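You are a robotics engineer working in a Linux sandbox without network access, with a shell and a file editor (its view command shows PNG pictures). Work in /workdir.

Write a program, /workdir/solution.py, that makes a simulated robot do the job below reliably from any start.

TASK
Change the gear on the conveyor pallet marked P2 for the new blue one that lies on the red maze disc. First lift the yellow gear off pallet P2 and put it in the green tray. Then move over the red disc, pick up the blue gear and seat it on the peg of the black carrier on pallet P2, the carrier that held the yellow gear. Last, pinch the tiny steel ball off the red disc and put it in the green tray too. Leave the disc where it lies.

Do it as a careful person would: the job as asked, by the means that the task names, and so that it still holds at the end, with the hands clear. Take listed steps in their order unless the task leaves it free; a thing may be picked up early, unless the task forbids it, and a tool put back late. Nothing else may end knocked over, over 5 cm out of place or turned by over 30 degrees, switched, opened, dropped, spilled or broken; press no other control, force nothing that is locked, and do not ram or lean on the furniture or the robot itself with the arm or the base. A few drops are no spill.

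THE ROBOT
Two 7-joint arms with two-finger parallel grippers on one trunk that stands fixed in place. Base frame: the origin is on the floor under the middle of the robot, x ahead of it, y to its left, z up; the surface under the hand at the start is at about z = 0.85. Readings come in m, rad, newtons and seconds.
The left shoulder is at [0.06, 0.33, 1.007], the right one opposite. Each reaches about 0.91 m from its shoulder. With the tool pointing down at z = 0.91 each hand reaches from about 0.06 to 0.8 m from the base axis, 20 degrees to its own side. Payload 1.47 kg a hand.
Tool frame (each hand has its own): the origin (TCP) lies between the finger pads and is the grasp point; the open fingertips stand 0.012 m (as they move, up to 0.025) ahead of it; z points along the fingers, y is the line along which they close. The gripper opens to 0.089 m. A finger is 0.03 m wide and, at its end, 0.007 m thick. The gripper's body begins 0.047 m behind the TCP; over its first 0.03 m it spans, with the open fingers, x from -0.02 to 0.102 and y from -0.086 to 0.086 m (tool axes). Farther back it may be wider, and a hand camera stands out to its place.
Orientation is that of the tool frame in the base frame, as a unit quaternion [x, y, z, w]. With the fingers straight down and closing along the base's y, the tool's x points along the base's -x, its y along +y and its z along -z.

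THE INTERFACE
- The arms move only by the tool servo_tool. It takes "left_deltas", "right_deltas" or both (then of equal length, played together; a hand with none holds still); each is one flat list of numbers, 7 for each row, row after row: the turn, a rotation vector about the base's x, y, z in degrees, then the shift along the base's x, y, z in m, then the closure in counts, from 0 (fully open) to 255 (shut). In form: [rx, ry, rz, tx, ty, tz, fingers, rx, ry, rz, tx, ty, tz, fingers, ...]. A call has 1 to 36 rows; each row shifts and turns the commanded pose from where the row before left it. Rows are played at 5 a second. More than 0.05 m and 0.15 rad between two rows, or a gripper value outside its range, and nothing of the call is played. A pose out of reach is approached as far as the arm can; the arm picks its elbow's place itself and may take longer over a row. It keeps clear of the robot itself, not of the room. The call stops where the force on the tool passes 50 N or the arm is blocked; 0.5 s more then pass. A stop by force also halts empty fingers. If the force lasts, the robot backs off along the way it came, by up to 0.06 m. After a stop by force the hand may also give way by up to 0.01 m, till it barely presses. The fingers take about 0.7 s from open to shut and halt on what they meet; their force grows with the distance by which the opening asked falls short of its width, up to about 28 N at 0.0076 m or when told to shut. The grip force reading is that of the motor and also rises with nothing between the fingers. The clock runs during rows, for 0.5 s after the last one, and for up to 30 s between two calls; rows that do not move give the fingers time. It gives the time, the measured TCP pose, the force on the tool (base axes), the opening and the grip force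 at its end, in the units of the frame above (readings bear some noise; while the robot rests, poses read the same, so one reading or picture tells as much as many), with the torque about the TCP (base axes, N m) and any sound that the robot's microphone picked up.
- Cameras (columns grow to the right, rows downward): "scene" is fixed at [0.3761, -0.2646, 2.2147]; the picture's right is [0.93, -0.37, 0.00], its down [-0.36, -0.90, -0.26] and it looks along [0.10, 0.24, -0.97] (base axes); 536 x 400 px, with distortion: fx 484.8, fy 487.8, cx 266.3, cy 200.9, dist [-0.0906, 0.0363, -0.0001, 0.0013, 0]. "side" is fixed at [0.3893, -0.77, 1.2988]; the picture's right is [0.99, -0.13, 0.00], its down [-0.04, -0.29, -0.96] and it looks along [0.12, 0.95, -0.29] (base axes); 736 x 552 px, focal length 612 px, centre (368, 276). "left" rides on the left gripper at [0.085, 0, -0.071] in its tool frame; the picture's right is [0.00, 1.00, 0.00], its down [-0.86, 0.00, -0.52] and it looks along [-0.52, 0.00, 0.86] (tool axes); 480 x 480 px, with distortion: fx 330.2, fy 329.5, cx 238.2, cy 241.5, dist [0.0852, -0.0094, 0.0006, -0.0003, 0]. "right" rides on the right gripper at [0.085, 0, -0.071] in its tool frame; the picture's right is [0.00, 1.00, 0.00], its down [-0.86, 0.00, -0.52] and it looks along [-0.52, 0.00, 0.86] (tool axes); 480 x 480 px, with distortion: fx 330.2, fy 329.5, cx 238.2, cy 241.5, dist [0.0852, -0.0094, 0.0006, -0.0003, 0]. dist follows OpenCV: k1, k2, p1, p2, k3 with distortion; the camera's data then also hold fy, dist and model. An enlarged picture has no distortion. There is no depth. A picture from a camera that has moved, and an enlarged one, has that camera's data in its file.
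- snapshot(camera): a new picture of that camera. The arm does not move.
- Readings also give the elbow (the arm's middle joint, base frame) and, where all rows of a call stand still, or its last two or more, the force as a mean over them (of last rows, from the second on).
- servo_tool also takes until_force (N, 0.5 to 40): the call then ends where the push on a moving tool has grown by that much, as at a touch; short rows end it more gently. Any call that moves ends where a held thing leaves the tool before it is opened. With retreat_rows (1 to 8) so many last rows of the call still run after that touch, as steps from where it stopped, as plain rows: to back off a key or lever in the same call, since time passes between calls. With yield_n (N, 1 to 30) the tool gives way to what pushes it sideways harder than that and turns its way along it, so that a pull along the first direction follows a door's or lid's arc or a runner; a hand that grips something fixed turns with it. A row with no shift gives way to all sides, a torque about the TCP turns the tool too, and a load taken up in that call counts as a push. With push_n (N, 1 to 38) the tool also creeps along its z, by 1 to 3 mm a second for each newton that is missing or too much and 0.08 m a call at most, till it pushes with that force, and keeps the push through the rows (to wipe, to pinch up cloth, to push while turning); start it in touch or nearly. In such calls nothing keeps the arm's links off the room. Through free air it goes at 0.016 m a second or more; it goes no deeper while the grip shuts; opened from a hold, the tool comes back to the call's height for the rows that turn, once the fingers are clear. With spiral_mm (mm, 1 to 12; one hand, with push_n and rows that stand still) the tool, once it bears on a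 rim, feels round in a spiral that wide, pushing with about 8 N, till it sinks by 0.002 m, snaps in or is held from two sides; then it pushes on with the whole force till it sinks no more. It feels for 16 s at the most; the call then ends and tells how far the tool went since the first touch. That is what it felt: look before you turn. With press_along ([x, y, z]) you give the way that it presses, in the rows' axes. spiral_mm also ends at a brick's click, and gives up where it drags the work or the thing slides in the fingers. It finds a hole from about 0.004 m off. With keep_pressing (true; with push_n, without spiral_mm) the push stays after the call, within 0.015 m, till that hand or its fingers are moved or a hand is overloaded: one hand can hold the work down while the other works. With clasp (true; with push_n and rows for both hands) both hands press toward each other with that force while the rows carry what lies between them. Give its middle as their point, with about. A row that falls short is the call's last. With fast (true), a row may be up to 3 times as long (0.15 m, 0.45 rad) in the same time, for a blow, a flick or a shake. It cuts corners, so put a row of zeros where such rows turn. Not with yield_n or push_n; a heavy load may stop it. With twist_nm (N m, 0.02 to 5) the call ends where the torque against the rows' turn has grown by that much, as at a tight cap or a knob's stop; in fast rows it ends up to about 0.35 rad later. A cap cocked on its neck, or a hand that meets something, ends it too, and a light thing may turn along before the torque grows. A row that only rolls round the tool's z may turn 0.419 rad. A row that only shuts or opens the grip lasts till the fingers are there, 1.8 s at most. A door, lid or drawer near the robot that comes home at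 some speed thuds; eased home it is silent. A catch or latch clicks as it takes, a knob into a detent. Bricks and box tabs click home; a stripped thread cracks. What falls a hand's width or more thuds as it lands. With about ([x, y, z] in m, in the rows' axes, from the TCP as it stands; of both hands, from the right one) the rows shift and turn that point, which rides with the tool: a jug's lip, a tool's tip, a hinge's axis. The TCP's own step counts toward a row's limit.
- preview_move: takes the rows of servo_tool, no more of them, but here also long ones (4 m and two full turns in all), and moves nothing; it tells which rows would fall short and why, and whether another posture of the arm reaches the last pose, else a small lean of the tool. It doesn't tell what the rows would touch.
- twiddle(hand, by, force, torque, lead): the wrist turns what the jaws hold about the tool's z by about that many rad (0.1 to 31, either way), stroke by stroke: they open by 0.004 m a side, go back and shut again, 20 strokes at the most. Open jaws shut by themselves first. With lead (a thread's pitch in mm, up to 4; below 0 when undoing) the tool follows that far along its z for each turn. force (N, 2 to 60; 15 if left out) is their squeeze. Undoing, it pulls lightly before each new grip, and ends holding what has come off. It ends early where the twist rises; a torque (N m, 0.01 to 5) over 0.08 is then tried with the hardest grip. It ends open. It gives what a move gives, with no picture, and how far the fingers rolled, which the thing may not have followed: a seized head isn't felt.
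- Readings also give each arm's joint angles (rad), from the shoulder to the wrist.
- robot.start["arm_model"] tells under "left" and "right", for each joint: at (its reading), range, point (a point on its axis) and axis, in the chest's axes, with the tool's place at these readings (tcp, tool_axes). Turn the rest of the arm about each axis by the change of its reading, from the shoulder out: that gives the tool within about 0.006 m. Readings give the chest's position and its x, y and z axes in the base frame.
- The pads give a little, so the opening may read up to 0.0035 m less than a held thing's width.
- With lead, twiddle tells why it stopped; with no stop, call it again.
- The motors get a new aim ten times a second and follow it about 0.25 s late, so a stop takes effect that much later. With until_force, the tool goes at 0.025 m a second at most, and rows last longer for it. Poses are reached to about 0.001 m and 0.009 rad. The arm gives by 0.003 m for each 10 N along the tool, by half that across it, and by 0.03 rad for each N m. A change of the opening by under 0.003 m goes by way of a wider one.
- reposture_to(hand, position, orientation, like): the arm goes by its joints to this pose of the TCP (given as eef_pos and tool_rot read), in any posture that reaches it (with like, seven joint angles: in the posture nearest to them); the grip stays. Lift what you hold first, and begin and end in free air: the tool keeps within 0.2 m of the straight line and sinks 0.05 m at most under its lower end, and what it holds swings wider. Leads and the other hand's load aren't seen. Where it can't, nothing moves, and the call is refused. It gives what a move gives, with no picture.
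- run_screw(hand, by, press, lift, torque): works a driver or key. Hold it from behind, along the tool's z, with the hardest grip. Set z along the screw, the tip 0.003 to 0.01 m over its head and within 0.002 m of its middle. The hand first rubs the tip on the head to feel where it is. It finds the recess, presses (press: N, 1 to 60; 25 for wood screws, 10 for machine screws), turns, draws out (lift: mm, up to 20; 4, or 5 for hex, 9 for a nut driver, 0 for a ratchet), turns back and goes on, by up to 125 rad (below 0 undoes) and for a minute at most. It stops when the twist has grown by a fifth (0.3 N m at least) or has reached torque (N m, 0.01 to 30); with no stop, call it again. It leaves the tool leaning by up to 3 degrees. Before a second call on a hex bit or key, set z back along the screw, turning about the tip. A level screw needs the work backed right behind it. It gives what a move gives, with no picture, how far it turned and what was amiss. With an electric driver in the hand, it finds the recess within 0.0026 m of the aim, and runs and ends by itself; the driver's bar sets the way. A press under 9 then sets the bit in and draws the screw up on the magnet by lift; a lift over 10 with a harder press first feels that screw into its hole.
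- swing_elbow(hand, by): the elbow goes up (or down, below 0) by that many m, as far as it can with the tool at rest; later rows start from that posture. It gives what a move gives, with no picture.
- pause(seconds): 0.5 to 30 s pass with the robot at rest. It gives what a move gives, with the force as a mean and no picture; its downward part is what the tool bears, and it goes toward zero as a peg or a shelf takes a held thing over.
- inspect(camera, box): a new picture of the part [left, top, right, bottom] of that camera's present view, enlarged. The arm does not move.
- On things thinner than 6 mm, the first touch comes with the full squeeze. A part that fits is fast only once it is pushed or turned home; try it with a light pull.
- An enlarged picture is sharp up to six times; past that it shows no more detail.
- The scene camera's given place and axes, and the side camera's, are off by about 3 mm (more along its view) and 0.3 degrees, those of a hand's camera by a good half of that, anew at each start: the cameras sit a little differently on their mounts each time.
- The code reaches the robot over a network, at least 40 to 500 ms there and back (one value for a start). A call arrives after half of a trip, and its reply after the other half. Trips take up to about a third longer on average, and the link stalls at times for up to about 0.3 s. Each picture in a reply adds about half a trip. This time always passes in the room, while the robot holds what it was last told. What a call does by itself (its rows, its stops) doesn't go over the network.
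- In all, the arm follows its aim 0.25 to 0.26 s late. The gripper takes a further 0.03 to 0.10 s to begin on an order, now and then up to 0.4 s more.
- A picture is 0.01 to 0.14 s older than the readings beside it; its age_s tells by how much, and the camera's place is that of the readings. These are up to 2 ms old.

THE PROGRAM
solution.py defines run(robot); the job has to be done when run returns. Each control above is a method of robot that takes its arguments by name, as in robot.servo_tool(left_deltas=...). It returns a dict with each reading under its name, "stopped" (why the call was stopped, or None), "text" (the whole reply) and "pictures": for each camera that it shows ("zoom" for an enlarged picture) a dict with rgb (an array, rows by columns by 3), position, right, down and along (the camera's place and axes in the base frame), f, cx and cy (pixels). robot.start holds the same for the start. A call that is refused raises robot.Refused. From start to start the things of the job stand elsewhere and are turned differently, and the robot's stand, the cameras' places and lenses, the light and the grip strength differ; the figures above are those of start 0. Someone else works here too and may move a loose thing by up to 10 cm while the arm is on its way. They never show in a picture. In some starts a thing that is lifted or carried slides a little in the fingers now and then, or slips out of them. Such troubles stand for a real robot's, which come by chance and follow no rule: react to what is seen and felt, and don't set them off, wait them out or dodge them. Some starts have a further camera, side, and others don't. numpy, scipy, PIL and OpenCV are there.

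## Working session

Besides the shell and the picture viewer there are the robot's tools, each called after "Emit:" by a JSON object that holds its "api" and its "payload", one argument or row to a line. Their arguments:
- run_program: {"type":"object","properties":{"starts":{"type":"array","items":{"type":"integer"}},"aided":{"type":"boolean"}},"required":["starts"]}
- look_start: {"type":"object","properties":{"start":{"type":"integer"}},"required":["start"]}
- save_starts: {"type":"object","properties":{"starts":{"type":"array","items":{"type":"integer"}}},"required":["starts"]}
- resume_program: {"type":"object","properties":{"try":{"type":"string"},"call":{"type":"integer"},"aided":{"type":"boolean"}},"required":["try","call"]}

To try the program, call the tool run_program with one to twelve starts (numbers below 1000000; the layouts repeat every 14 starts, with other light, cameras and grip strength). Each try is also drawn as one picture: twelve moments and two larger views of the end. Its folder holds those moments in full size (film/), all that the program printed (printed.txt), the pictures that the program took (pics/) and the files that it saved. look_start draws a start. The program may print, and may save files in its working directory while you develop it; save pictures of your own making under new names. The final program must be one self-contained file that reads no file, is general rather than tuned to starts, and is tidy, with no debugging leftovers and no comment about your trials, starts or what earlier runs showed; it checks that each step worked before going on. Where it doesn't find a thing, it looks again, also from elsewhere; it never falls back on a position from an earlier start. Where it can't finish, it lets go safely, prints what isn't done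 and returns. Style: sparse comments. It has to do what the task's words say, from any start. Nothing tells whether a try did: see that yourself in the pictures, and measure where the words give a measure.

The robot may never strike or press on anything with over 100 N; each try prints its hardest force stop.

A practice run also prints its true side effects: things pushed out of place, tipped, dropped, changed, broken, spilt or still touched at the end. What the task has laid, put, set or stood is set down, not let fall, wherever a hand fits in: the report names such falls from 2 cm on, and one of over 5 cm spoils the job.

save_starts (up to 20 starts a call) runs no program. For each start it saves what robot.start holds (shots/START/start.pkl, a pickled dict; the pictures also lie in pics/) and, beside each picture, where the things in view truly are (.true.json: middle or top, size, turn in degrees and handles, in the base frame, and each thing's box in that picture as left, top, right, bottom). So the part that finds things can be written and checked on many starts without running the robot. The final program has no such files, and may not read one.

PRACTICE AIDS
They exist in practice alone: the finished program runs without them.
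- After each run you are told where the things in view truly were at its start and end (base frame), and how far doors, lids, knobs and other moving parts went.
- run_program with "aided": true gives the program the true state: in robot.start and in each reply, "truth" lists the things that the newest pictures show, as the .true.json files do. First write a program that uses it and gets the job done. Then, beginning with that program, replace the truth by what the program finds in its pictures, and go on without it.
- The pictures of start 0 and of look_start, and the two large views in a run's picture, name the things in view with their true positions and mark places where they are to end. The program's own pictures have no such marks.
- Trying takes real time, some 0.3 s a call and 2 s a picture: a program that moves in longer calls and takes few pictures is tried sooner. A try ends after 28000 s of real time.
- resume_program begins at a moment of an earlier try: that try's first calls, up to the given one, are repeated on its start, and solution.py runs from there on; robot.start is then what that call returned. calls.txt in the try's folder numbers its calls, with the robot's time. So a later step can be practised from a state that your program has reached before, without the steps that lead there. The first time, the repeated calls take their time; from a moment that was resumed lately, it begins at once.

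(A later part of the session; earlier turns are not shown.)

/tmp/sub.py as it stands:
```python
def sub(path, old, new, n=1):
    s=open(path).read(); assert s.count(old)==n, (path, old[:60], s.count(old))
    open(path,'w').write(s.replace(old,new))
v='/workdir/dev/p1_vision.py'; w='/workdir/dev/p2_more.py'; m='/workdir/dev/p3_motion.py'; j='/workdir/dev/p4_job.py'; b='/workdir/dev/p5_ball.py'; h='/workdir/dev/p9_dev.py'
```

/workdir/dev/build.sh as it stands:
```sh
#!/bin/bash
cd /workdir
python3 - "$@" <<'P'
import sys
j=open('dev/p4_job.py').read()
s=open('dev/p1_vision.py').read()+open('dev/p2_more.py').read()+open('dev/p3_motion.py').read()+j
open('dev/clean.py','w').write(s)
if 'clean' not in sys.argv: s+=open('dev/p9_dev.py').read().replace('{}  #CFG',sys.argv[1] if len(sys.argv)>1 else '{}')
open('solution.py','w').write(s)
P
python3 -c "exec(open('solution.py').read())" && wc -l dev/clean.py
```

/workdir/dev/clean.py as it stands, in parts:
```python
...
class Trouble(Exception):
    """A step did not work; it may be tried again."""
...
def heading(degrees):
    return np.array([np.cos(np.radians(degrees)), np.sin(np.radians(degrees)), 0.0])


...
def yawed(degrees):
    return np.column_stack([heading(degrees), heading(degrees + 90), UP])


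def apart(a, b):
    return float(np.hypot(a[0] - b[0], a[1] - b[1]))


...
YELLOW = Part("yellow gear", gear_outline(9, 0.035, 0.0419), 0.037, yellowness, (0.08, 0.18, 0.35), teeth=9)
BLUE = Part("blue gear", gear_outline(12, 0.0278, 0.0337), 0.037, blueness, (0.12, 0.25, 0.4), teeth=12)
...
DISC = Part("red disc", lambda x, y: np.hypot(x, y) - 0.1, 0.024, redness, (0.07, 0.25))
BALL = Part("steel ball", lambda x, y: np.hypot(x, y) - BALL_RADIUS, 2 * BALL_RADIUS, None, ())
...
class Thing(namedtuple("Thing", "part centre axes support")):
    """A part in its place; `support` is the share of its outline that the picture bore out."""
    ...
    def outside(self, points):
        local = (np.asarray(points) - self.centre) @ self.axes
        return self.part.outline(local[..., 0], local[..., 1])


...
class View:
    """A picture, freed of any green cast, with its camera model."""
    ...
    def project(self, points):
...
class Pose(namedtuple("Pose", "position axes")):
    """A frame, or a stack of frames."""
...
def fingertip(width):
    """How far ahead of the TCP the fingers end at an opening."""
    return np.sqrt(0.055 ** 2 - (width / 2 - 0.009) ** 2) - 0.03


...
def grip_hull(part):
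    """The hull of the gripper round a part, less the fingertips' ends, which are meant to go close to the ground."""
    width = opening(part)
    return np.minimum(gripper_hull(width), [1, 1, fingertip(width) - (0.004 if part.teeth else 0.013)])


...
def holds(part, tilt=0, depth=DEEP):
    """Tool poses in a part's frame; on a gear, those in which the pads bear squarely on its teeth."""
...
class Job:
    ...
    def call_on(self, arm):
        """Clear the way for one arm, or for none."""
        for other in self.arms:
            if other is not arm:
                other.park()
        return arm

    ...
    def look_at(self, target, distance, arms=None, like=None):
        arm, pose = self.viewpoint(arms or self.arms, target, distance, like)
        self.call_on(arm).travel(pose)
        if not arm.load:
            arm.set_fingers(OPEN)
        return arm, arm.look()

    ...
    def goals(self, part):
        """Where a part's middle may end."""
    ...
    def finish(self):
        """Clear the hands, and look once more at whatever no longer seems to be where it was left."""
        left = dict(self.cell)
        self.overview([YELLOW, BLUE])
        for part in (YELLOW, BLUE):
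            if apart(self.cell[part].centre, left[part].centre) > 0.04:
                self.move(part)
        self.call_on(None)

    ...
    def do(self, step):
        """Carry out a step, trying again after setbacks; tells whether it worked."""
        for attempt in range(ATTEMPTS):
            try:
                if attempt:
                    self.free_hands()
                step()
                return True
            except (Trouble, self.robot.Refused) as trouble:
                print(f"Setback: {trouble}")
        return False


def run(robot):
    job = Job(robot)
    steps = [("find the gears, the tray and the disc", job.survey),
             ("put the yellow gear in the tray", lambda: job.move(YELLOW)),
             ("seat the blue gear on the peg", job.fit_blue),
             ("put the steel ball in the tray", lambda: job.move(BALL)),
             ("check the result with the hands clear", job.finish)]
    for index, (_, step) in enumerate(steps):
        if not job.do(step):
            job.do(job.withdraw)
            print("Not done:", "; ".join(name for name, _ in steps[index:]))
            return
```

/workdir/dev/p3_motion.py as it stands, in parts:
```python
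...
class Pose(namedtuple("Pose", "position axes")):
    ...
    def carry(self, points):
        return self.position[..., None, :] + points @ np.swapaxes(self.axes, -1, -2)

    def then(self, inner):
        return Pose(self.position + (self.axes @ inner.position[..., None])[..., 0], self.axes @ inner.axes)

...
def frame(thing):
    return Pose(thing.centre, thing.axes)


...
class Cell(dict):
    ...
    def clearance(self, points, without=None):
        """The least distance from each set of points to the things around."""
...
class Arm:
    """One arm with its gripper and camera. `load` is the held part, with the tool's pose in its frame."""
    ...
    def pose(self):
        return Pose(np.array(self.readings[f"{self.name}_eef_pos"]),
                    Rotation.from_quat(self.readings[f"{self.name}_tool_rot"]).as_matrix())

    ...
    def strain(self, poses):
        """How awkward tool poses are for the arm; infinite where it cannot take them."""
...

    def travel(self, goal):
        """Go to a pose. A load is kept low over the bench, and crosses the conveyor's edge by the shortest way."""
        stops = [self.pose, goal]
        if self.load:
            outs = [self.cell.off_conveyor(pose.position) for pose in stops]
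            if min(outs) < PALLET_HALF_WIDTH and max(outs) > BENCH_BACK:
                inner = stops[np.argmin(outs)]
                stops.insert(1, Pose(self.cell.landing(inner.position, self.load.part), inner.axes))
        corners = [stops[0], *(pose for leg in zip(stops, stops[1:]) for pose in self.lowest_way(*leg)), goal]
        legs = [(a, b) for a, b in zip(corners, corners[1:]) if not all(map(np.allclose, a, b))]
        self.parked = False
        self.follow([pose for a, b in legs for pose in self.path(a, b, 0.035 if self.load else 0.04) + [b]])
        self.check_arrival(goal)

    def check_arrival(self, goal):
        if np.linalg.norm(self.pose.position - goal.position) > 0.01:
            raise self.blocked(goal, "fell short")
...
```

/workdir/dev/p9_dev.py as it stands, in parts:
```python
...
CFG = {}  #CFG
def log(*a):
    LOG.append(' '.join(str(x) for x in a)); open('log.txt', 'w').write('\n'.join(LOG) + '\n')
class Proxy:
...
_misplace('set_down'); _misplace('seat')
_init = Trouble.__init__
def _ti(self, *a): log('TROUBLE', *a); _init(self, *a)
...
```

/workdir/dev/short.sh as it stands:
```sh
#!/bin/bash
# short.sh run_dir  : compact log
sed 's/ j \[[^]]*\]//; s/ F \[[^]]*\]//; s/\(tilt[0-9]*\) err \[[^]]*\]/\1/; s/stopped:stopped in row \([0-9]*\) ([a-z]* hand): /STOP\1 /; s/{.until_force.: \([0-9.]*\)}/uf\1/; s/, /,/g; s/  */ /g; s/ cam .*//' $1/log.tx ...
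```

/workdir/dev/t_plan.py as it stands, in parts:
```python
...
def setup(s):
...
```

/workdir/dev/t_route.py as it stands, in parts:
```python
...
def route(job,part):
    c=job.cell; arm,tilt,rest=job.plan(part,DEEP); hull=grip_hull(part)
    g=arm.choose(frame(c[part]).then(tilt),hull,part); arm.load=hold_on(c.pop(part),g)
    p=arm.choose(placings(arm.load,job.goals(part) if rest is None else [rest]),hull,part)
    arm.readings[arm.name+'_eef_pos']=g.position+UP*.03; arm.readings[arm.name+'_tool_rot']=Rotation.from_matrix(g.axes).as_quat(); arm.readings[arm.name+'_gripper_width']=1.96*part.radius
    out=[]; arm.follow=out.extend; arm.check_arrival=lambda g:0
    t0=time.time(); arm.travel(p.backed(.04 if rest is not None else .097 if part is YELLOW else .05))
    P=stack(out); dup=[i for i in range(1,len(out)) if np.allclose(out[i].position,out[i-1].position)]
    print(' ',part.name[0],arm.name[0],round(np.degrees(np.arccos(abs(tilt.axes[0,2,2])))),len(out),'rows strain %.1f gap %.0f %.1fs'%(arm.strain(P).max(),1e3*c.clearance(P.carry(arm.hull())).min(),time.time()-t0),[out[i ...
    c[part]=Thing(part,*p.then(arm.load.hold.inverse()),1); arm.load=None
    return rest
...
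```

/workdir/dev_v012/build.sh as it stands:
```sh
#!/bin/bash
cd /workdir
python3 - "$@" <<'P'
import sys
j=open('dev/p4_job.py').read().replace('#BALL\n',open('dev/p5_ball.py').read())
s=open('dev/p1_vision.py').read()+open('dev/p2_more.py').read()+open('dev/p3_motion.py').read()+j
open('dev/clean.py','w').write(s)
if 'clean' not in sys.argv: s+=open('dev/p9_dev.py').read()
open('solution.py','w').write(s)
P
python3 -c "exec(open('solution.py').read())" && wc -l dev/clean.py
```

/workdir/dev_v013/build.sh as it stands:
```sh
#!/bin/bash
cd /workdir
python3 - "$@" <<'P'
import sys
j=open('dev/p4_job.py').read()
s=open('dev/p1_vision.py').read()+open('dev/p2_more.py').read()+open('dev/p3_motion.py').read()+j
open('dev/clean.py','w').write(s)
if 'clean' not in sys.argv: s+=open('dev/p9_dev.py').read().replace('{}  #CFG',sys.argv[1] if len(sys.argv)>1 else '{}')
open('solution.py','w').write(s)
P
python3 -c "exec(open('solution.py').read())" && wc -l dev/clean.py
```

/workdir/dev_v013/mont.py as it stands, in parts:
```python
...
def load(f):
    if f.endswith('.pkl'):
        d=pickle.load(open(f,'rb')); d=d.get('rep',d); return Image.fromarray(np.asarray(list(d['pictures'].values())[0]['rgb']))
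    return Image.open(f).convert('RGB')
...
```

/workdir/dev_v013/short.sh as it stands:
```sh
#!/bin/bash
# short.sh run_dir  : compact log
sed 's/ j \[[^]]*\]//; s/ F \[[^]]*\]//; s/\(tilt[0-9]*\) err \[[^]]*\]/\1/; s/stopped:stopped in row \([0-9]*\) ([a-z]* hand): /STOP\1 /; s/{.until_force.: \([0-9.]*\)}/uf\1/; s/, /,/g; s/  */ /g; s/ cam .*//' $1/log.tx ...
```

```bash
cd /workdir && python3 - <<'P'
exec(open('/tmp/sub.py').read())
sub(m,'''    def travel(self, goal):''','''    def travel(self, goal, tolerance=0.01):''')
sub(m,'''        self.check_arrival(goal)

    def check_arrival(self, goal):
        if np.linalg.norm(self.pose.position - goal.position) > 0.01:''','''        self.check_arrival(goal, tolerance)

    def check_arrival(self, goal, tolerance=0.01):
        if np.linalg.norm(self.pose.position - goal.position) > tolerance:''')
sub(j,'self.call_on(arm).travel(pose)','self.call_on(arm).travel(pose, 0.03)')
sub(j,'''            if apart(self.cell[part].centre, left[part].centre) > 0.04:''','''            if part not in self.placed or apart(self.cell[part].centre, left[part].centre) > 0.04:''')
sub(j,'except (Trouble, self.robot.Refused) as trouble','except (Trouble, ValueError, self.robot.Refused) as trouble')
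sub(h,'''_init = Trouble.__init__''','''_goals = Job.goals
def _g(self, part):
    g = _goals(self, part)
    if part is BLUE and 'offset' in CFG and not self.__dict__.get('felt'):
        g = [g[0] + CFG['offset'] * heading(self.__dict__.setdefault('od', self.robot.rng.uniform(0, 360)))]
    return g
Job.goals = _g
_init = Trouble.__init__''')
sub(h,'''def run(robot):
    p = Proxy(robot)''','''_feel = Arm.feel_for_hole
def _f(self): print('felt for hole'); _feel(self); log('FELT', self.readings['text'][:300])
Arm.feel_for_hole = _f
def run(robot):
    p = Proxy(robot)''')
P
dev/build.sh "{'offset':0.004,'drops':1,'p':0.5,'seed':1,'wmin':0.004,'wmax':0.02}"; sed -i 's/arm.check_arrival=lambda g:0/arm.check_arrival=lambda *g:0/' dev/t_route.py
```

```text
1333 dev/clean.py
```

Emit:
{"api": "run_program", "payload": {
  "starts": [37,38,39,42],
  "aided": true
}}

```text
start 37: the program ran to its end; ended at 228 s after 116 calls; force stops 0; side effects: red disc ball was dropped, not set down; steel ball was let fall 8 cm into its place; picture: runs/017_start37/film.png
truly, at the start (base frame, m): 9-tooth gear middle [0.583, -0.193, 1.026], turned -73.0 degrees; good tray top [0.242, 0.245, 0.854], turned 151.0 degrees; 12-tooth gear middle [0.31, -0.11, 0.892], turned -90.0 degrees; carrier top [0.582, -0.193, 1.008], turned -90.0 degrees; mode switch middle [0.278, -0.662, 0.924], turned to 0.0 degrees (shut 0.0, open 90.0); loading stop switch middle [0.278, -0.728, 0.924], turned to 0.0 degrees (shut 0.0, open 90.0); inspection stop switch middle [0.278, -0.794, 0.924], turned to 0.0 degrees (shut 0.0, open 90.0); loading stop finger middle [0.557, 0.081, 0.983], slid to -0.0 (shut 0.0, open 0.042); conveyor pallet middle [0.582, 0.167, 0.995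], turned -90.0 degrees; passed-parts tray middle [0.242, 0.245, 0.885], turned 151.0 degrees; inspection stop finger middle [0.557, -0.279, 0.983], slid to -0.0 (shut 0.0, open 0.042); gear carrier middle [0.582, -0.193, 1.015], turned -90.0 degrees
truly, at the end (base frame, m): 9-tooth gear middle [0.256, 0.251, 0.872], turned -90.0 degrees; good tray top [0.242, 0.245, 0.854], turned 151.0 degrees; 12-tooth gear middle [0.58, -0.195, 1.026], turned -90.0 degrees; carrier top [0.58, -0.194, 1.008], turned -90.0 degrees; steel ball middle [0.239, -0.012, 0.854], turned 158.0 degrees; start button middle [0.202, -0.657, 0.918], slid to -0.0 (shut 0.0, open 0.004); mode switch middle [0.278, -0.662, 0.924], turned to 0.0 degrees (shut 0.0, open 90.0); stop button middle [0.202, -0.713, 0.918], slid to -0.0 (shut 0.0, open 0.004); 10-tooth gear middle [0.21, 0.75, 0.868], turned 90.0 degrees; 14-tooth gear middle [0.325, 0.755, 0.868], turned 85.0 degrees
truly, parts that move: mode switch turns from 0 (shut) to 90 (open) degrees: 0 at the start, 0 to 0 on the way, 0 at the end; loading stop switch turns from 0 (shut) to 90 (open) degrees: 0 at the start, 0 to 0 on the way, 0 at the end; inspection stop switch turns from 0 (shut) to 90 (open) degrees: 0 at the start, 0 to 0 on the way, 0 at the end; loading stop finger slides from 0 (shut) to 42 (open) mm: -0 at the start, -0 to -0 on the way, -0 at the end; inspection stop finger slides from 0 (shut) to 42 (open) mm: -0 at the start, -0 to -0 on the way, -0 at the end; right bend wheel turns from 0 (shut) to 360 (open) degrees: 0 at the start, 0 to 0 on the way, 0 at the end; start button slides from 0 (shut) to 4 (open) mm: -0 at the start, -0 to -0 on the way, -0 at the end; stop button slides from 0 (shut) to 4 (open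) mm: -0 at the start, -0 to -0 on the way, -0 at the end
Setback: the steel ball slipped out of the left hand
Setback: no hand can bring the steel ball to its place
Setback: no hand can bring the steel ball to its place
Setback: no hand can bring the steel ball to its place
Setback: no hand can bring the steel ball to its place
Setback: no hand can bring the steel ball to its place
Setback: no hand can bring the steel ball to its place
Setback: no hand can bring the steel ball to its place
Setback: no hand can bring the steel ball to its place
Setback: no hand can bring the steel ball to its place
Setback: no hand can bring the steel ball to its place
Setback: no hand can bring the steel ball to its place
Not done: put the steel ball in the tray; check the result with the hands clear
end 228.1 pictures 48

start 38: the program ran to its end; ended at 235 s after 111 calls; force stops 0; side effects: none; picture: runs/017_start38/film.png
truly, at the start (base frame, m): 9-tooth gear middle [0.733, -0.143, 1.026], turned -73.0 degrees; good tray top [0.513, 0.426, 0.854], turned 115.0 degrees; 12-tooth gear middle [0.46, -0.06, 0.892], turned -90.0 degrees; carrier top [0.732, -0.143, 1.008], turned -90.0 degrees; steel ball middle [0.427, 0.029, 0.878], turned 71.0 degrees; mode switch middle [0.428, -0.612, 0.924], turned to 0.0 degrees (shut 0.0, open 90.0); start button middle [0.352, -0.607, 0.918], slid to -0.0 (shut 0.0, open 0.004); loading stop switch middle [0.428, -0.678, 0.924], turned to 0.0 degrees (shut 0.0, open 90.0); stop button middle [0.352, -0.663, 0.918], slid to -0.0 (shut 0.0, open 0.004); jog button middle [0.352, -0.719, 0.918], slid to -0.0 (shut 0.0, open 0.004); inspection stop switch middle [0.428, -0.744, 0.924], turned to 0.0 degrees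 (shut 0.0, open 90.0)
truly, at the end (base frame, m): 9-tooth gear middle [0.521, 0.434, 0.872], turned 20.0 degrees; good tray top [0.513, 0.426, 0.854], turned 115.0 degrees; 12-tooth gear middle [0.732, -0.147, 1.026], turned -70.0 degrees; carrier top [0.732, -0.145, 1.008], turned -90.0 degrees; steel ball middle [0.543, 0.372, 0.858], turned 40.0 degrees; start button middle [0.352, -0.607, 0.918], slid to -0.0 (shut 0.0, open 0.004); stop button middle [0.352, -0.663, 0.918], slid to -0.0 (shut 0.0, open 0.004); jog button middle [0.352, -0.719, 0.918], slid to -0.0 (shut 0.0, open 0.004); mode switch middle [0.428, -0.612, 0.924], turned to 0.0 degrees (shut 0.0, open 90.0); loading stop switch middle [0.428, -0.678, 0.924], turned to 0.0 degrees (shut 0.0, open 90.0); inspection stop switch middle [0.428, -0.744, 0.924], turned to 0.0 degrees (shut 0.0, open 90.0); 10-tooth gear middle [0.36, 0.8, 0.868], turned 90.0 degrees
truly, parts that move: mode switch turns from 0 (shut) to 90 (open) degrees: 0 at the start, 0 to 0 on the way, 0 at the end; start button slides from 0 (shut) to 4 (open) mm: -0 at the start, -0 to -0 on the way, -0 at the end; loading stop switch turns from 0 (shut) to 90 (open) degrees: 0 at the start, 0 to 0 on the way, 0 at the end; stop button slides from 0 (shut) to 4 (open) mm: -0 at the start, -0 to -0 on the way, -0 at the end; jog button slides from 0 (shut) to 4 (open) mm: -0 at the start, -0 to -0 on the way, -0 at the end; inspection stop switch turns from 0 (shut) to 90 (open) degrees: 0 at the start, 0 to 0 on the way, 0 at the end; loading stop finger slides from 0 (shut) to 42 (open) mm: -0 at the start, -0 to -0 on the way, -0 at the end; inspection stop finger slides from 0 (shut) to 42 (open) mm: -0 at the start, -0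 to -0 on the way, -0 at the end
end 235.1 pictures 35

start 39: the program ran to its end; ended at 193 s after 124 calls; force stops 0; side effects: red disc ball was dropped, not set down; steel ball was let fall 8 cm into its place; picture: runs/017_start39/film.png
truly, at the start (base frame, m): 9-tooth gear middle [0.733, -0.144, 1.026], turned -73.0 degrees; good tray top [0.47, 0.267, 0.854], turned -6.0 degrees; 12-tooth gear middle [0.46, -0.06, 0.892], turned -90.0 degrees; carrier top [0.732, -0.143, 1.008], turned -90.0 degrees; steel ball middle [0.38, -0.003, 0.878], turned -132.0 degrees; mode switch middle [0.428, -0.612, 0.924], turned to 0.0 degrees (shut 0.0, open 90.0); start button middle [0.352, -0.607, 0.918], slid to -0.0 (shut 0.0, open 0.004); stop button middle [0.352, -0.663, 0.918], slid to -0.0 (shut 0.0, open 0.004); loading stop switch middle [0.428, -0.678, 0.924], turned to 0.0 degrees (shut 0.0, open 90.0); jog button middle [0.352, -0.719, 0.918], slid to -0.0 (shut 0.0, open 0.004); inspection stop switch middle [0.428, -0.744, 0.924], turned to 0.0 degrees (shut 0.0, open 90.0); check button middle [0.352, -0.775, 0.918], slid to -0.0 (shut 0.0, open 0.004); ring light switch middle [0.428, -0.81, 0.924], turned to 0.0 degrees (shut 0.0, open 90.0); reset button middle [0.352, -0.831, 0.918], slid to -0.0 (shut 0.0, open 0.004); speed dial middle [0.512, -0.832, 0.924], turned to 90.0 degrees (shut 0.0, open 180.0); passed-parts tray middle [0.47, 0.267, 0.885], turned -6.0 degrees
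truly, at the end (base frame, m): 9-tooth gear middle [0.479, 0.265, 0.872], turned -40.0 degrees; good tray top [0.47, 0.267, 0.854], turned -6.0 degrees; 12-tooth gear middle [0.735, -0.139, 1.026], turned -70.0 degrees; carrier top [0.735, -0.141, 1.008], turned -90.0 degrees; steel ball middle [0.385, 0.043, 0.854], turned -167.0 degrees; start button middle [0.352, -0.607, 0.918], slid to -0.0 (shut 0.0, open 0.004); stop button middle [0.352, -0.663, 0.918], slid to -0.0 (shut 0.0, open 0.004); jog button middle [0.352, -0.719, 0.918], slid to -0.0 (shut 0.0, open 0.004); mode switch middle [0.428, -0.612, 0.924], turned to 0.0 degrees (shut 0.0, open 90.0); loading stop switch middle [0.428, -0.678, 0.924], turned to 0.0 degrees (shut 0.0, open 90.0); check button middle [0.352, -0.775, 0.918], slid to -0.0 (shut 0.0, open 0.004); inspection stop switch middle [0.428, -0.744, 0.924], turned to 0.0 degrees (shut 0.0, open 90.0); reset button middle [0.352, -0.831, 0.918], slid to -0.0 (shut 0.0, open 0.004); ring light switch middle [0.428, -0.81, 0.924], turned to 0.0 degrees (shut 0.0, open 90.0); 10-tooth gear middle [0.36, 0.8, 0.868], turned 90.0 degrees
truly, parts that move: mode switch turns from 0 (shut) to 90 (open) degrees: 0 at the start, 0 to 0 on the way, 0 at the end; start button slides from 0 (shut) to 4 (open) mm: -0 at the start, -0 to -0 on the way, -0 at the end; stop button slides from 0 (shut) to 4 (open) mm: -0 at the start, -0 to -0 on the way, -0 at the end; loading stop switch turns from 0 (shut) to 90 (open) degrees: 0 at the start, 0 to 0 on the way, 0 at the end; jog button slides from 0 (shut) to 4 (open) mm: -0 at the start, -0 to -0 on the way, -0 at the end; inspection stop switch turns from 0 (shut) to 90 (open) degrees: 0 at the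 start, 0 to 0 on the way, 0 at the end; check button slides from 0 (shut) to 4 (open) mm: -0 at the start, -0 to -0 on the way, -0 at the end; ring light switch turns from 0 (shut) to 90 (open) degrees: 0 at the start, 0 to 0 on the way, 0 at the end
Setback: the steel ball slipped out of the left hand
Setback: no hand can bring the steel ball to its place
Setback: no hand can bring the steel ball to its place
Setback: no hand can bring the steel ball to its place
Setback: no hand can bring the steel ball to its place
Setback: no hand can bring the steel ball to its place
Setback: no hand can bring the steel ball to its place
Setback: no hand can bring the steel ball to its place
Setback: no hand can bring the steel ball to its place
Setback: no hand can bring the steel ball to its place
Setback: no hand can bring the steel ball to its place
Setback: no hand can bring the steel ball to its place
Not done: put the steel ball in the tray; check the result with the hands clear
end 193.4 pictures 55

start 42: the program ran to its end; ended at 328 s after 206 calls; force stops 0; side effects: red disc ball was dropped, not set down; steel ball was let fall 9 cm into its place; picture: runs/017_start42/film.png
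truly, at the start (base frame, m): 9-tooth gear middle [0.733, -0.144, 1.026], turned -73.0 degrees; good tray top [0.511, 0.196, 0.854], turned 179.0 degrees; 12-tooth gear middle [0.46, -0.06, 0.892], turned -90.0 degrees; carrier top [0.732, -0.143, 1.008], turned -90.0 degrees; steel ball middle [0.402, -0.098, 0.878], turned -125.0 degrees; start button middle [0.352, -0.607, 0.918], slid to -0.0 (shut 0.0, open 0.004); mode switch middle [0.428, -0.612, 0.924], turned to 0.0 degrees (shut 0.0, open 90.0); stop button middle [0.352, -0.663, 0.918], slid to -0.0 (shut 0.0, open 0.004); loading stop switch middle [0.428, -0.678, 0.924], turned to 0.0 degrees (shut 0.0, open 90.0); jog button middle [0.352, -0.719, 0.918], slid to -0.0 (shut 0.0, open 0.004); inspection stop switch middle [0.428, -0.744, 0.924], turned to 0.0 degrees (shut 0.0, open 90.0); check button middle [0.352, -0.775, 0.918], slid to -0.0 (shut 0.0, open 0.004); ring light switch middle [0.428, -0.81, 0.924], turned to 0.0 degrees (shut 0.0, open 90.0); reset button middle [0.352, -0.831, 0.918], slid to -0.0 (shut 0.0, open 0.004); speed dial middle [0.512, -0.832, 0.924], turned to 90.0 degrees (shut 0.0, open 180.0); passed-parts tray middle [0.511, 0.196, 0.885], turned 179.0 degrees
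truly, at the end (base frame, m): 9-tooth gear middle [0.513, 0.207, 0.872], turned -51.0 degrees; good tray top [0.511, 0.196, 0.854], turned 179.0 degrees; 12-tooth gear middle [0.731, -0.139, 1.026], turned -70.0 degrees; carrier top [0.732, -0.141, 1.008], turned -90.0 degrees; start button middle [0.352, -0.607, 0.918], slid to -0.0 (shut 0.0, open 0.004); stop button middle [0.352, -0.663, 0.918], slid to -0.0 (shut 0.0, open 0.004); jog button middle [0.352, -0.719, 0.918], slid to -0.0 (shut 0.0, open 0.004); mode switch middle [0.428, -0.612, 0.924], turned to 0.0 degrees (shut 0.0, open 90.0); loading stop switch middle [0.428, -0.678, 0.924], turned to 0.0 degrees (shut 0.0, open 90.0); check button middle [0.352, -0.775, 0.918], slid to -0.0 (shut 0.0, open 0.004); inspection stop switch middle [0.428, -0.744, 0.924], turned to 0.0 degrees (shut 0.0, open 90.0); ring light switch middle [0.428, -0.81, 0.924], turned to 0.0 degrees (shut 0.0, open 90.0)
truly, parts that move: start button slides from 0 (shut) to 4 (open) mm: -0 at the start, -0 to -0 on the way, -0 at the end; mode switch turns from 0 (shut) to 90 (open) degrees: 0 at the start, 0 to 0 on the way, 0 at the end; stop button slides from 0 (shut) to 4 (open) mm: -0 at the start, -0 to -0 on the way, -0 at the end; loading stop switch turns from 0 (shut) to 90 (open) degrees: 0 at the start, 0 to 0 on the way, 0 at the end; jog button slides from 0 (shut) to 4 (open) mm: -0 at the start, -0 to -0 on the way, -0 at the end; inspection stop switch turns from 0 (shut) to 90 (open) degrees: 0 at the start, 0 to 0 on the way, 0 at the end; check button slides from 0 (shut) to 4 (open) mm: -0 at the start, -0 to -0 on the way, -0 at the end; ring light switch turns from 0 (shut) to 90 (open) degrees: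 0 at the start, 0 to 0 on the way, 0 at the end
Setback: the right hand has no way in
Setback: the steel ball slipped out of the left hand
Setback: no hand can bring the steel ball to its place
Setback: no hand can bring the steel ball to its place
Setback: no hand can bring the steel ball to its place
Setback: no hand can bring the steel ball to its place
Setback: no hand can bring the steel ball to its place
Setback: no hand can bring the steel ball to its place
Setback: no hand can bring the steel ball to its place
Setback: no hand can bring the steel ball to its place
Setback: no hand can bring the steel ball to its place
Setback: no hand can bring the steel ball to its place
Setback: no hand can bring the steel ball to its place
Not done: put the steel ball in the tray; check the result with the hands clear
end 327.7 pictures 95
```

```bash
cd /workdir && dev/short.sh runs/017_start39 | sed -n '28,100p'; echo ======; dev/short.sh runs/017_start42 | sed -n '1,140p' | grep -v '^ #' | head -70
```

```text
 see green tray True [0.47,0.268,0.885] err [-0.0,0.6,0.0] yaw 175 lean 0.0 sup 0.53 0.5s
 truth 9-tooth gear [0.48,0.265,0.9] tilt 0
 #22 t58.8 r 17r [0.4802,0.2668,0.9106] az70 tilt22 w 0.0823 uf6
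 truth 9-tooth gear [0.479,0.264,0.887] tilt 0
 #23 t60.2 r 4r [0.4788,0.2663,0.8982] az70 tilt22 w 0.0823 uf6
 truth 9-tooth gear [0.479,0.265,0.873] tilt 0
 #24 t62.4 r 12r [0.4789,0.2665,0.8836] az70 tilt22 w 0.0823 uf3.5 STOP8 the force on the tool changed
 #25 t63.4 r 1r [0.4788,0.2664,0.8835] az70 tilt23 w 0.0888 
 #26 t65.5 r 8r [0.4788,0.2661,0.9202] az70 tilt23 w 0.0888 uf20
 #27 t67.3 r 6r [0.4524,0.2292,0.9893] az55 tilt28 w 0.0888 
 see yellow gear True [0.478,0.265,0.871] err [-0.6,0.5,-0.5] yaw -80 lean 0.0 sup 0.98 0.2s
 #29 t70.8 r 11r [0.4042,-0.0828,1.0894] az36 tilt28 w 0.0888 
 see red disc True [0.439,-0.057,0.862] err [-1.2,2.8,0.0] yaw 171 lean 0.0 sup 0.97 0.0s
 #31 t72.4 r 4r [0.424,-0.0804,0.995] az34 tilt28 w 0.0888 
 see blue gear True [0.46,-0.06,0.893] err [-0.1,0.2,0.5] yaw 90 lean 0.0 sup 0.91 0.1s
PLAN blue gear 0.006 ('right',30,None) 0.1s
 #33 t74.1 r 4r [0.4611,-0.0601,0.9624] az15 tilt30 w 0.0888 
 see blue gear True [0.46,-0.06,0.893] err [0.3,0.0,1.1] yaw 90 lean 0.0 sup 0.85 0.2s
 #35 t75.4 r 2r [0.4602,-0.0596,0.955] az15 tilt30 w 0.0888 uf6
 #36 t76.8 r 4r [0.4598,-0.0607,0.9421] az15 tilt30 w 0.0888 uf6
 see blue gear True [0.46,-0.06,0.893] err [0.2,0.1,1.0] yaw 90 lean 0.0 sup 0.80 0.2s
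 #38 t78.1 r 1r [0.4597,-0.0607,0.9424] az15 tilt30 w 0.0828 
 #39 t80.7 r 10r [0.461,-0.0598,0.9037] az15 tilt30 w 0.0828 uf6
 #40 t82.3 r 1r [0.4611,-0.0599,0.9044] az15 tilt30 w 0.0669 
 truth 12-tooth gear [0.46,-0.06,0.923] tilt 1
 #41 t84.3 r 7r [0.4607,-0.0596,0.9347] az15 tilt30 w 0.0669 uf20
 load [0.46,-0.06,0.923] err [0.3,0.5,0.5] hold [-5.9,-0.1,9.5] tilt 30.2
 truth 12-tooth gear [0.697,-0.168,1.074] tilt 3
 #43 t88.6 r 16r [0.6994,-0.1656,1.0866] az35 tilt30 w 0.0669 
 load [0.697,-0.167,1.074] err [-0.3,0.6,0.4] hold [-8.9,-0.2,9.0] tilt 27.4
 see carrier True [0.732,-0.142,1.005] err [0.5,1.1,-0.2] yaw -90 lean 0.0 sup 0.55 0.7s
 truth 12-tooth gear [0.736,-0.14,1.075] tilt 0
 #45 t90.9 r 3r [0.7395,-0.1381,1.088] az35 tilt27 w 0.0669 
 load [0.736,-0.14,1.076] err [0.4,-0.1,0.8] hold [-8.9,-0.1,9.2] tilt 27.5
 truth 12-tooth gear [0.735,-0.14,1.065] tilt 1
 #47 t92.8 r 4r [0.7379,-0.1374,1.0773] az35 tilt28 w 0.0669 uf6
 truth 12-tooth gear [0.736,-0.141,1.05] tilt 0
 #48 t94.1 r 4r [0.7395,-0.1383,1.0623] az35 tilt28 w 0.0669 uf6
 truth 12-tooth gear [0.735,-0.14,1.027] tilt 0
 #49 t97.2 r 12r [0.7384,-0.1372,1.0395] az35 tilt27 w 0.0669 uf6 STOP12 the force on the tool change
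 #50 t98.2 r 1r [0.7384,-0.1372,1.0394] az35 tilt27 w 0.0839 
 #51 t100.4 r 8r [0.7376,-0.1377,1.0758] az35 tilt27 w 0.0839 uf20
 #52 t102.2 r 6r [0.6918,-0.1506,1.1295] az16 tilt28 w 0.0841 
 #53 t103.0 r 1r [0.6918,-0.1506,1.1294] az16 tilt28 w 0.0885 
 see blue gear True [0.735,-0.139,1.026] err [-0.5,-0.0,-0.0] yaw 110 lean 0.0 sup 0.92 0.2s
 #55 t106.0 r 10r [0.3993,-0.085,1.0896] az35 tilt28 w 0.0885 
 see red disc True [0.438,-0.057,0.862] err [-2.0,2.8,0.0] yaw 171 lean 0.0 sup 0.94 0.0s
 #57 t107.4 r 3r [0.4042,-0.084,1.0119] az36 tilt27 w 0.0885 
 #60 t111.2 r 11r [0.441,-0.0584,1.0185] az-34 tilt8 w 0.0885 
 #63 t115.4 r 11r [0.4491,-0.0493,1.0184] az36 tilt5 w 0.0885 
 scan [0.379,-0.003,0.878] err [-0.7,-0.1,0.0] sup 0.87 2.9s
PLAN steel ball 0.006 ('left',0,None) 0.3s
 #66 t121.7 r 23r [0.1994,-0.5803,1.2075] az-60 tilt0 w 0.0885 
 #67 t123.1 l 1r [0.2009,0.5801,1.2075] az60 tilt0 w 0.0228 
 #68 t128.6 l 24r [0.3791,-0.0029,0.9337] az-50 tilt0 w 0.0228 
 ball True [0.379,-0.003,0.878] err [-1.3,0.3,0.0] sup 0.92 0.1s
 #71 t130.1 l 3r [0.3792,-0.0022,0.9248] az-50 tilt0 w 0.0228 uf6
 #72 t131.5 l 4r [0.3783,-0.0031,0.9123] az-50 tilt0 w 0.0228 uf6
 #73 t133.8 l 12r [0.3784,-0.0029,0.8994] az-50 tilt0 w 0.0228 uf3 STOP9 the force on the tool changed 
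 #74 t134.8 l 1r [0.3784,-0.0029,0.8994] az-50 tilt0 w 0.0081 
 truth steel ball [0.38,-0.004,0.892] tilt 6
 #75 t136.2 l 4r [0.3786,-0.0034,0.9139] az-50 tilt0 w 0.0081 uf20
 truth steel ball [0.385,0.043,0.854] tilt 86
FORCED DROP row 4 [0.3878,0.0794,0.9636]
 #77 t141.4 l 8r [0.3891,0.0796,1.0045] az-35 tilt0 w 0.0 
TROUBLE the steel ball slipped out of the left hand
 #78 t142.4 l 1r [0.3891,0.0796,1.0045] az-35 tilt0 w 0.016 
 #79 t143.9 l 4r [0.3668,0.0975,0.9759] az-37 tilt20 w 0.016 
 #80 t145.3 l 1r [0.3668,0.0975,0.9759] az-37 tilt20 w 0.0887 
 ball False [0.389,0.08,0.854] err [4.1,36.6,0.0] sup 0.00 0.8s
 #83 t148.1 l 6r [0.4039,-0.0241,1.0892] az-46 tilt28 w 0.0887 
 see red disc True [0.437,-0.06,0.862] err [-3.2,0.5,0.0] yaw 171 lean 0.0 sup 0.94 0.0s
 #85 t150.1 l 6r [0.3517,0.1167,0.9891] az-36 tilt27 w 0.0887 
======
 see yellow gear True [0.7,-0.142,1.028] err [-33.2,2.1,2.5] yaw 73 lean 0.0 sup 0.20 0.5s
 see blue gear True [0.459,-0.062,0.893] err [-1.1,-1.9,0.5] yaw 90 lean 0.0 sup 0.97 0.2s
 see green tray True [0.511,0.194,0.885] err [-0.0,-1.8,0.0] yaw 178 lean 0.0 sup 0.69 0.1s
 see red disc True [0.4375,-0.0577,0.862] yaw 135 lean 0.0 sup 0.54 0.1s
 see green tray True [0.512,0.196,0.885] err [0.7,-0.4,0.0] yaw 179 lean 0.0 sup 0.99 0.1s
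 see yellow gear True [0.732,-0.144,1.027] err [-1.5,0.2,0.8] yaw 127 lean 0.0 sup 0.88 0.8s
 see yellow gear True [0.732,-0.143,1.027] err [-1.5,0.6,1.3] yaw 127 lean 0.0 sup 0.86 0.3s
PLAN yellow gear 0.006 ('right',22,None) 1.7s
 see yellow gear True [0.731,-0.144,1.026] err [-1.7,0.3,-0.3] yaw 127 lean 0.0 sup 0.93 0.2s
 see yellow gear True [0.731,-0.144,1.026] err [-1.7,0.1,-0.2] yaw 167 lean 0.0 sup 0.91 0.2s
 truth 9-tooth gear [0.734,-0.144,1.041] tilt 2
 load [0.732,-0.144,1.041] err [-1.8,-0.4,-1.3] hold [-8.3,0.1,19.6] tilt 21.0
 truth 9-tooth gear [0.511,0.206,0.963] tilt 1
 load [0.51,0.205,0.962] err [-0.7,-0.2,-0.4] hold [-11.8,0.6,27.5] tilt 21.4
 see green tray True [0.51,0.195,0.885] err [-0.9,-1.0,0.0] yaw 179 lean 0.0 sup 0.75 0.4s
 truth 9-tooth gear [0.512,0.207,0.971] tilt 1
 load [0.511,0.207,0.97] err [-0.8,-0.2,-0.5] hold [-10.6,0.6,26.6] tilt 21.2
 see green tray True [0.51,0.195,0.885] err [-0.7,-0.7,0.0] yaw 179 lean 0.0 sup 0.70 0.3s
 truth 9-tooth gear [0.512,0.206,0.9] tilt 2
 truth 9-tooth gear [0.512,0.206,0.886] tilt 2
 truth 9-tooth gear [0.513,0.206,0.874] tilt 2
 see yellow gear True [0.512,0.206,0.871] err [-1.1,-0.7,-0.8] yaw -131 lean 0.0 sup 0.99 0.2s
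 see red disc True [0.438,-0.059,0.862] err [-2.0,0.6,0.0] yaw 135 lean 0.0 sup 0.97 0.0s
 see blue gear True [0.459,-0.061,0.892] err [-1.2,-0.8,-0.1] yaw 90 lean 0.0 sup 0.91 0.1s
PLAN blue gear 0.006 ('right',30,None) 0.1s
 see blue gear True [0.459,-0.06,0.892] err [-1.2,-0.3,0.1] yaw 120 lean 0.0 sup 0.86 0.2s
 see blue gear True [0.459,-0.061,0.892] err [-1.1,-0.5,-0.1] yaw 120 lean 0.0 sup 0.79 0.5s
 truth 12-tooth gear [0.46,-0.06,0.923] tilt 0
 load [0.459,-0.061,0.922] err [-1.0,-0.7,-0.6] hold [-6.2,-0.0,10.2] tilt 30.3
 truth 12-tooth gear [0.69,-0.167,1.066] tilt 15
 load [0.689,-0.168,1.066] err [-0.5,-0.6,-0.8] hold [-14.0,-0.3,15.5] tilt 15.1
 see carrier True [0.732,-0.143,1.006] err [-1.5,-0.1,0.3] yaw -90 lean 0.0 sup 0.68 0.2s
TROUBLE the right hand has no way in
 truth 12-tooth gear [0.441,-0.281,0.909] tilt 2
 load [0.44,-0.281,0.909] err [-1.6,-0.2,-0.2] hold [-14.1,0.3,16.8] tilt 16.1
 truth 12-tooth gear [0.44,-0.28,0.895] tilt 1
 truth 12-tooth gear [0.439,-0.278,0.884] tilt 0
 truth 12-tooth gear [0.44,-0.279,0.869] tilt 0
 see red disc True [0.438,-0.059,0.862] err [-2.2,0.7,0.0] yaw 135 lean 0.0 sup 1.00 0.0s
 see blue gear True [0.438,-0.279,0.867] err [-1.5,-0.1,-0.8] yaw 109 lean 0.0 sup 0.93 0.2s
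PLAN blue gear 0.006 ('right',22,None) 0.1s
 see blue gear True [0.439,-0.279,0.868] err [-1.2,0.0,0.3] yaw 139 lean 0.0 sup 0.86 0.2s
 see blue gear True [0.439,-0.279,0.869] err [-1.0,-0.2,0.7] yaw 169 lean 0.0 sup 0.87 0.2s
 truth 12-tooth gear [0.44,-0.279,0.899] tilt 0
 load [0.439,-0.279,0.899] err [-1.0,-0.2,-0.2] hold [-5.2,0.4,9.7] tilt 22.3
 truth 12-tooth gear [0.694,-0.165,1.076] tilt 1
 load [0.693,-0.165,1.076] err [-0.7,-0.2,-0.6] hold [-4.6,-0.2,9.3] tilt 22.0
 see carrier True [0.732,-0.143,1.006] err [-1.2,-0.3,0.3] yaw -90 lean 0.0 sup 0.69 0.7s
 truth 12-tooth gear [0.732,-0.139,1.078] tilt 0
 load [0.731,-0.14,1.078] err [-0.4,-0.6,-0.1] hold [-4.6,-0.4,9.4] tilt 21.9
 truth 12-tooth gear [0.732,-0.138,1.063] tilt 0
 truth 12-tooth gear [0.731,-0.139,1.051] tilt 0
 truth 12-tooth gear [0.732,-0.139,1.027] tilt 0
 see blue gear True [0.73,-0.139,1.025] err [-1.0,-0.5,-0.5] yaw -130 lean 0.0 sup 0.91 0.2s
 see red disc True [0.438,-0.059,0.862] err [-2.1,0.8,0.0] yaw 135 lean 0.0 sup 1.00 0.0s
 scan [0.4,-0.099,0.878] err [-1.6,-1.2,0.0] sup 0.77 2.2s
PLAN steel ball 0.006 ('left',0,None) 0.5s
 ball True [0.401,-0.098,0.878] err [-1.2,0.0,0.0] sup 0.79 0.1s
 truth steel ball [0.402,-0.099,0.893] tilt 0
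 truth steel ball [0.44,0.109,0.854] tilt 130
FORCED DROP row 10 [0.4433,0.1667,0.9748]
TROUBLE the steel ball slipped out of the left hand
 ball False [0.443,0.168,0.854] err [3.0,58.6,0.0] sup 0.00 0.3s
 see red disc True [0.439,-0.06,0.862] err [-1.0,-0.2,0.0] yaw 135 lean 0.0 sup 0.94 0.0s
```

```bash
cd /workdir && dev/short.sh runs/017_start39 | sed -n '100,112p'; echo ======; dev/short.sh runs/017_start42 | grep -v '^ #' | sed -n '70,85p'; echo =====;  dev/short.sh runs/017_start37 | grep -v '^ #' | tail -48 | head -18; cat > /tmp/t1.py <<'P'
import sys; sys.argv=['x']
exec(open('/workdir/dev/t_plan.py').read().split("if __name__")[0])
job,c,T=setup(11); c[YELLOW]=Thing(YELLOW,np.array([.479,.265,.872]),yawed(0),1); c[BLUE]=Thing(BLUE,job.goals(BLUE)[0],yawed(0),1)
c[BALL]=Thing(BALL,np.array([.385,.043,.854]),yawed(0),1); c[DISC]=Thing(DISC,np.array([.438,-.059,.862]),yawed(0),1)
P=frame(c[BALL]).then(holds(BALL)); H=grip_hull(BALL)
print(c.clearance(P.carry(H),BALL).round(3)); print(job.arms[0].strain(P).round(1)); print(c[DISC].outside(c[BALL].centre))
P
python3 /tmp/t1.py
```

```text
 #85 t150.1 l 6r [0.3517,0.1167,0.9891] az-36 tilt27 w 0.0887 
 #88 t154.2 l 11r [0.3865,0.0864,0.9958] az-106 tilt8 w 0.0887 
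 #91 t158.7 l 11r [0.3973,0.0826,0.9931] az-36 tilt4 w 0.0887 
 scan [0.384,0.043,0.854] err [-1.2,0.3,-0.0] sup 1.27 4.3s
PLAN steel ball 0.006 None 0.8s
PLAN steel ball 0.018 None 0.5s
TROUBLE no hand can bring the steel ball to its place
 #94 t163.3 l 5r [0.3493,0.0732,0.9715] az-41 tilt28 w 0.0887 
 ball True [0.384,0.044,0.854] err [-1.2,0.8,0.0] sup 1.17 0.2s
PLAN steel ball 0.006 None 0.6s
PLAN steel ball 0.018 None 0.5s
TROUBLE no hand can bring the steel ball to its place
 #97 t165.8 l 2r [0.3501,0.0741,0.9717] az-42 tilt28 w 0.0887 
======
 ball False [0.6,0.255,0.858] err [160.5,145.5,4.0] sup 0.70 0.2s
 see red disc True [0.441,-0.061,0.862] err [0.8,-0.9,0.0] yaw 135 lean 0.0 sup 0.92 0.0s
 scan [0.601,0.255,0.858] err [160.8,145.6,4.0] sup 0.67 2.5s
 see green tray True [0.511,0.196,0.885] err [0.4,0.0,0.0] yaw 179 lean 0.0 sup 0.98 0.1s
PLAN steel ball 0.006 None 0.6s
PLAN steel ball 0.018 None 0.6s
TROUBLE no hand can bring the steel ball to its place
 ball False [0.601,0.255,0.858] err [160.8,145.6,4.0] sup 0.67 0.2s
 see red disc True [0.438,-0.06,0.862] err [-2.2,0.3,0.0] yaw 135 lean 0.0 sup 0.94 0.0s
 scan [0.601,0.255,0.858] err [160.8,145.6,4.0] sup 0.69 2.8s
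 see green tray True [0.512,0.196,0.885] err [0.6,-0.3,0.0] yaw 179 lean 0.0 sup 0.98 0.1s
PLAN steel ball 0.006 None 0.8s
PLAN steel ball 0.018 None 0.5s
TROUBLE no hand can bring the steel ball to its place
 ball True [0.6,0.254,0.858] err [160.4,144.6,4.0] sup 0.44 0.2s
 see green tray True [0.511,0.196,0.885] err [0.3,-0.3,0.0] yaw 179 lean 0.0 sup 0.98 0.1s
=====
 truth steel ball [0.261,-0.168,0.893] tilt 1
 truth steel ball [0.239,-0.012,0.854] tilt 37
FORCED DROP row 7 [0.2342,0.015,0.9723]
TROUBLE the steel ball slipped out of the left hand
 ball True [0.238,-0.012,0.854] err [-1.3,0.3,0.0] sup 1.07 0.2s
PLAN steel ball 0.006 None 0.3s
PLAN steel ball 0.018 None 0.3s
TROUBLE no hand can bring the steel ball to its place
 ball True [0.238,-0.012,0.854] err [-1.0,0.3,0.0] sup 1.06 0.2s
PLAN steel ball 0.006 None 0.3s
PLAN steel ball 0.018 None 0.4s
TROUBLE no hand can bring the steel ball to its place
 ball True [0.238,-0.012,0.854] err [-1.1,0.4,0.0] sup 1.05 0.2s
PLAN steel ball 0.006 None 0.3s
PLAN steel ball 0.018 None 0.3s
TROUBLE no hand can bring the steel ball to its place
 ball True [0.238,-0.012,0.854] err [-0.9,0.4,-0.0] sup 1.05 0.2s
PLAN steel ball 0.006 None 0.3s
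[-0.011 -0.011 -0.011 -0.01  -0.011 -0.011 -0.011 -0.011 -0.011 -0.009
 -0.005 -0.001  0.    -0.003 -0.007 -0.01  -0.011 -0.011 -0.011 -0.011
 -0.011 -0.01  -0.011 -0.011 -0.011 -0.011 -0.011 -0.009 -0.005 -0.001
  0.    -0.003 -0.007 -0.01  -0.011 -0.011]
[0.2 0.3 0.4 0.5 0.7 0.8 1.  1.2 1.5 1.7 2.  inf inf inf inf inf inf 2.2
 1.9 1.7 1.4 1.2 1.  0.8 0.6 0.5 0.3 0.2 0.1 0.1 0.  0.  0.  0.  0.  0.1]
0.014947814246291768
```

```bash
cd /workdir && grep -n "picture" runs/017_start38/log.txt | tail -8; cat > /tmp/t2.py <<'P'
import sys,pickle; sys.argv=['x']
exec(open('/workdir/dev/clean.py').read())
import glob
fs=sorted(glob.glob('runs/017_start38/p*.pkl'))
for f in fs[::-1]:
    d=pickle.load(open(f,'rb')); P=d['rep']['pictures']
    if 'left' in P and d['last']['left_gripper_width']<.03: break
print(f); v=View(P['left']); L=d['last']; pose=Pose(np.array(L['left_eef_pos']),Rotation.from_quat(L['left_tool_rot']).as_matrix()); w=L['left_gripper_width']
im=cv2.resize(np.array(P['left']['rgb'])[:,:,::-1],None,fx=4,fy=4,interpolation=cv2.INTER_CUBIC)
for x,c in ((-.015,(0,0,255)),(-.011,(0,255,0)),(.011,(0,255,0)),(.015,(0,0,255))):
  for s in (-1,1):
    for z in (0,.01,.02):
      p=v.project(pose.carry(np.array([[x,s*w/2,fingertip(w)-z]])))[0]*4+1.5; cv2.circle(im,tuple(p.round().astype(int).tolist()),3,c,-1)
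cv2.imwrite('/tmp/tip.png',im[900:1700,560:1360])
P
python3 /tmp/t2.py
```

```text
134:   #87 picture 28 snapshot right 
135:   #88 picture 29 inspect right 
141:   #92 picture 30 snapshot left 
142:   #93 picture 31 inspect left 
152:   #100 picture 32 snapshot left 
164:   #108 picture 33 snapshot left 
165:   #109 picture 34 inspect left 
168:   #111 picture 35 snapshot scene 
runs/017_start38/p32.pkl
```

View /tmp/tip.png

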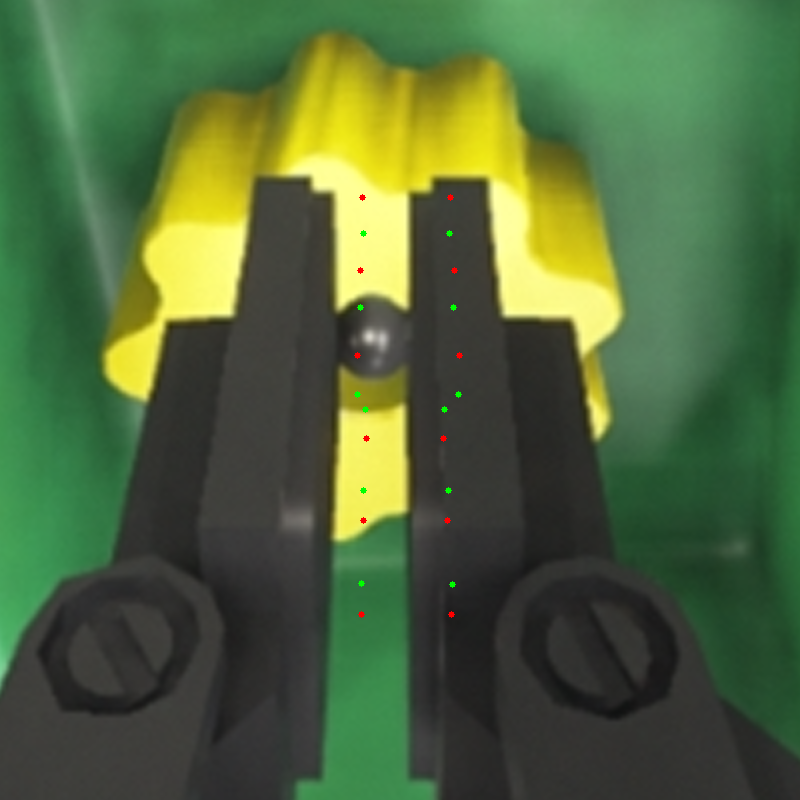

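```bash
cd /workdir && grep -h -E "^ (ball|scan)" runs/01[2-7]*/log.txt | python3 -c "
import sys,re,numpy as np,collections
D=collections.defaultdict(list)
for l in sys.stdin:
    m=re.search(r'^ (\w+) (True|False)? ?\[([^\]]*)\] err \[([^\]]*)\] sup ([\d.]+)',l)
    if not m or m[2]=='False': continue
    z=eval(m[3])[2]; e=np.linalg.norm(eval(m[4])); D[(m[1],z,e<5)].append(float(m[5]))
for k,x in sorted(D.items()): print(k,len(x),np.round(np.sort(x),2).tolist()[:14],max(x))
"
```

```text
('ball', 0.854, np.True_) 21 [1.05, 1.05, 1.05, 1.06, 1.06, 1.06, 1.06, 1.06, 1.06, 1.07, 1.07, 1.16, 1.17, 1.17] 1.21
('ball', 0.858, np.False_) 7 [0.44, 0.56, 0.57, 0.59, 0.61, 0.61, 0.63] 0.63
('ball', 0.858, np.True_) 21 [0.31, 0.34, 0.4, 0.43, 0.45, 0.48, 0.51, 0.52, 0.8, 0.83, 0.92, 0.93, 0.96, 0.96] 1.15
('ball', 0.878, np.True_) 25 [0.28, 0.3, 0.32, 0.32, 0.34, 0.35, 0.36, 0.38, 0.38, 0.47, 0.54, 0.57, 0.58, 0.61] 0.92
('scan', 0.854, np.False_) 8 [0.26, 0.26, 0.26, 0.26, 0.26, 0.26, 0.26, 0.26] 0.26
('scan', 0.854, np.True_) 1 [1.27] 1.27
('scan', 0.858, np.False_) 4 [0.67, 0.68, 0.69, 0.7] 0.7
('scan', 0.878, np.True_) 25 [0.31, 0.32, 0.32, 0.36, 0.36, 0.37, 0.37, 0.37, 0.38, 0.52, 0.67, 0.7, 0.71, 0.71] 0.87
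```

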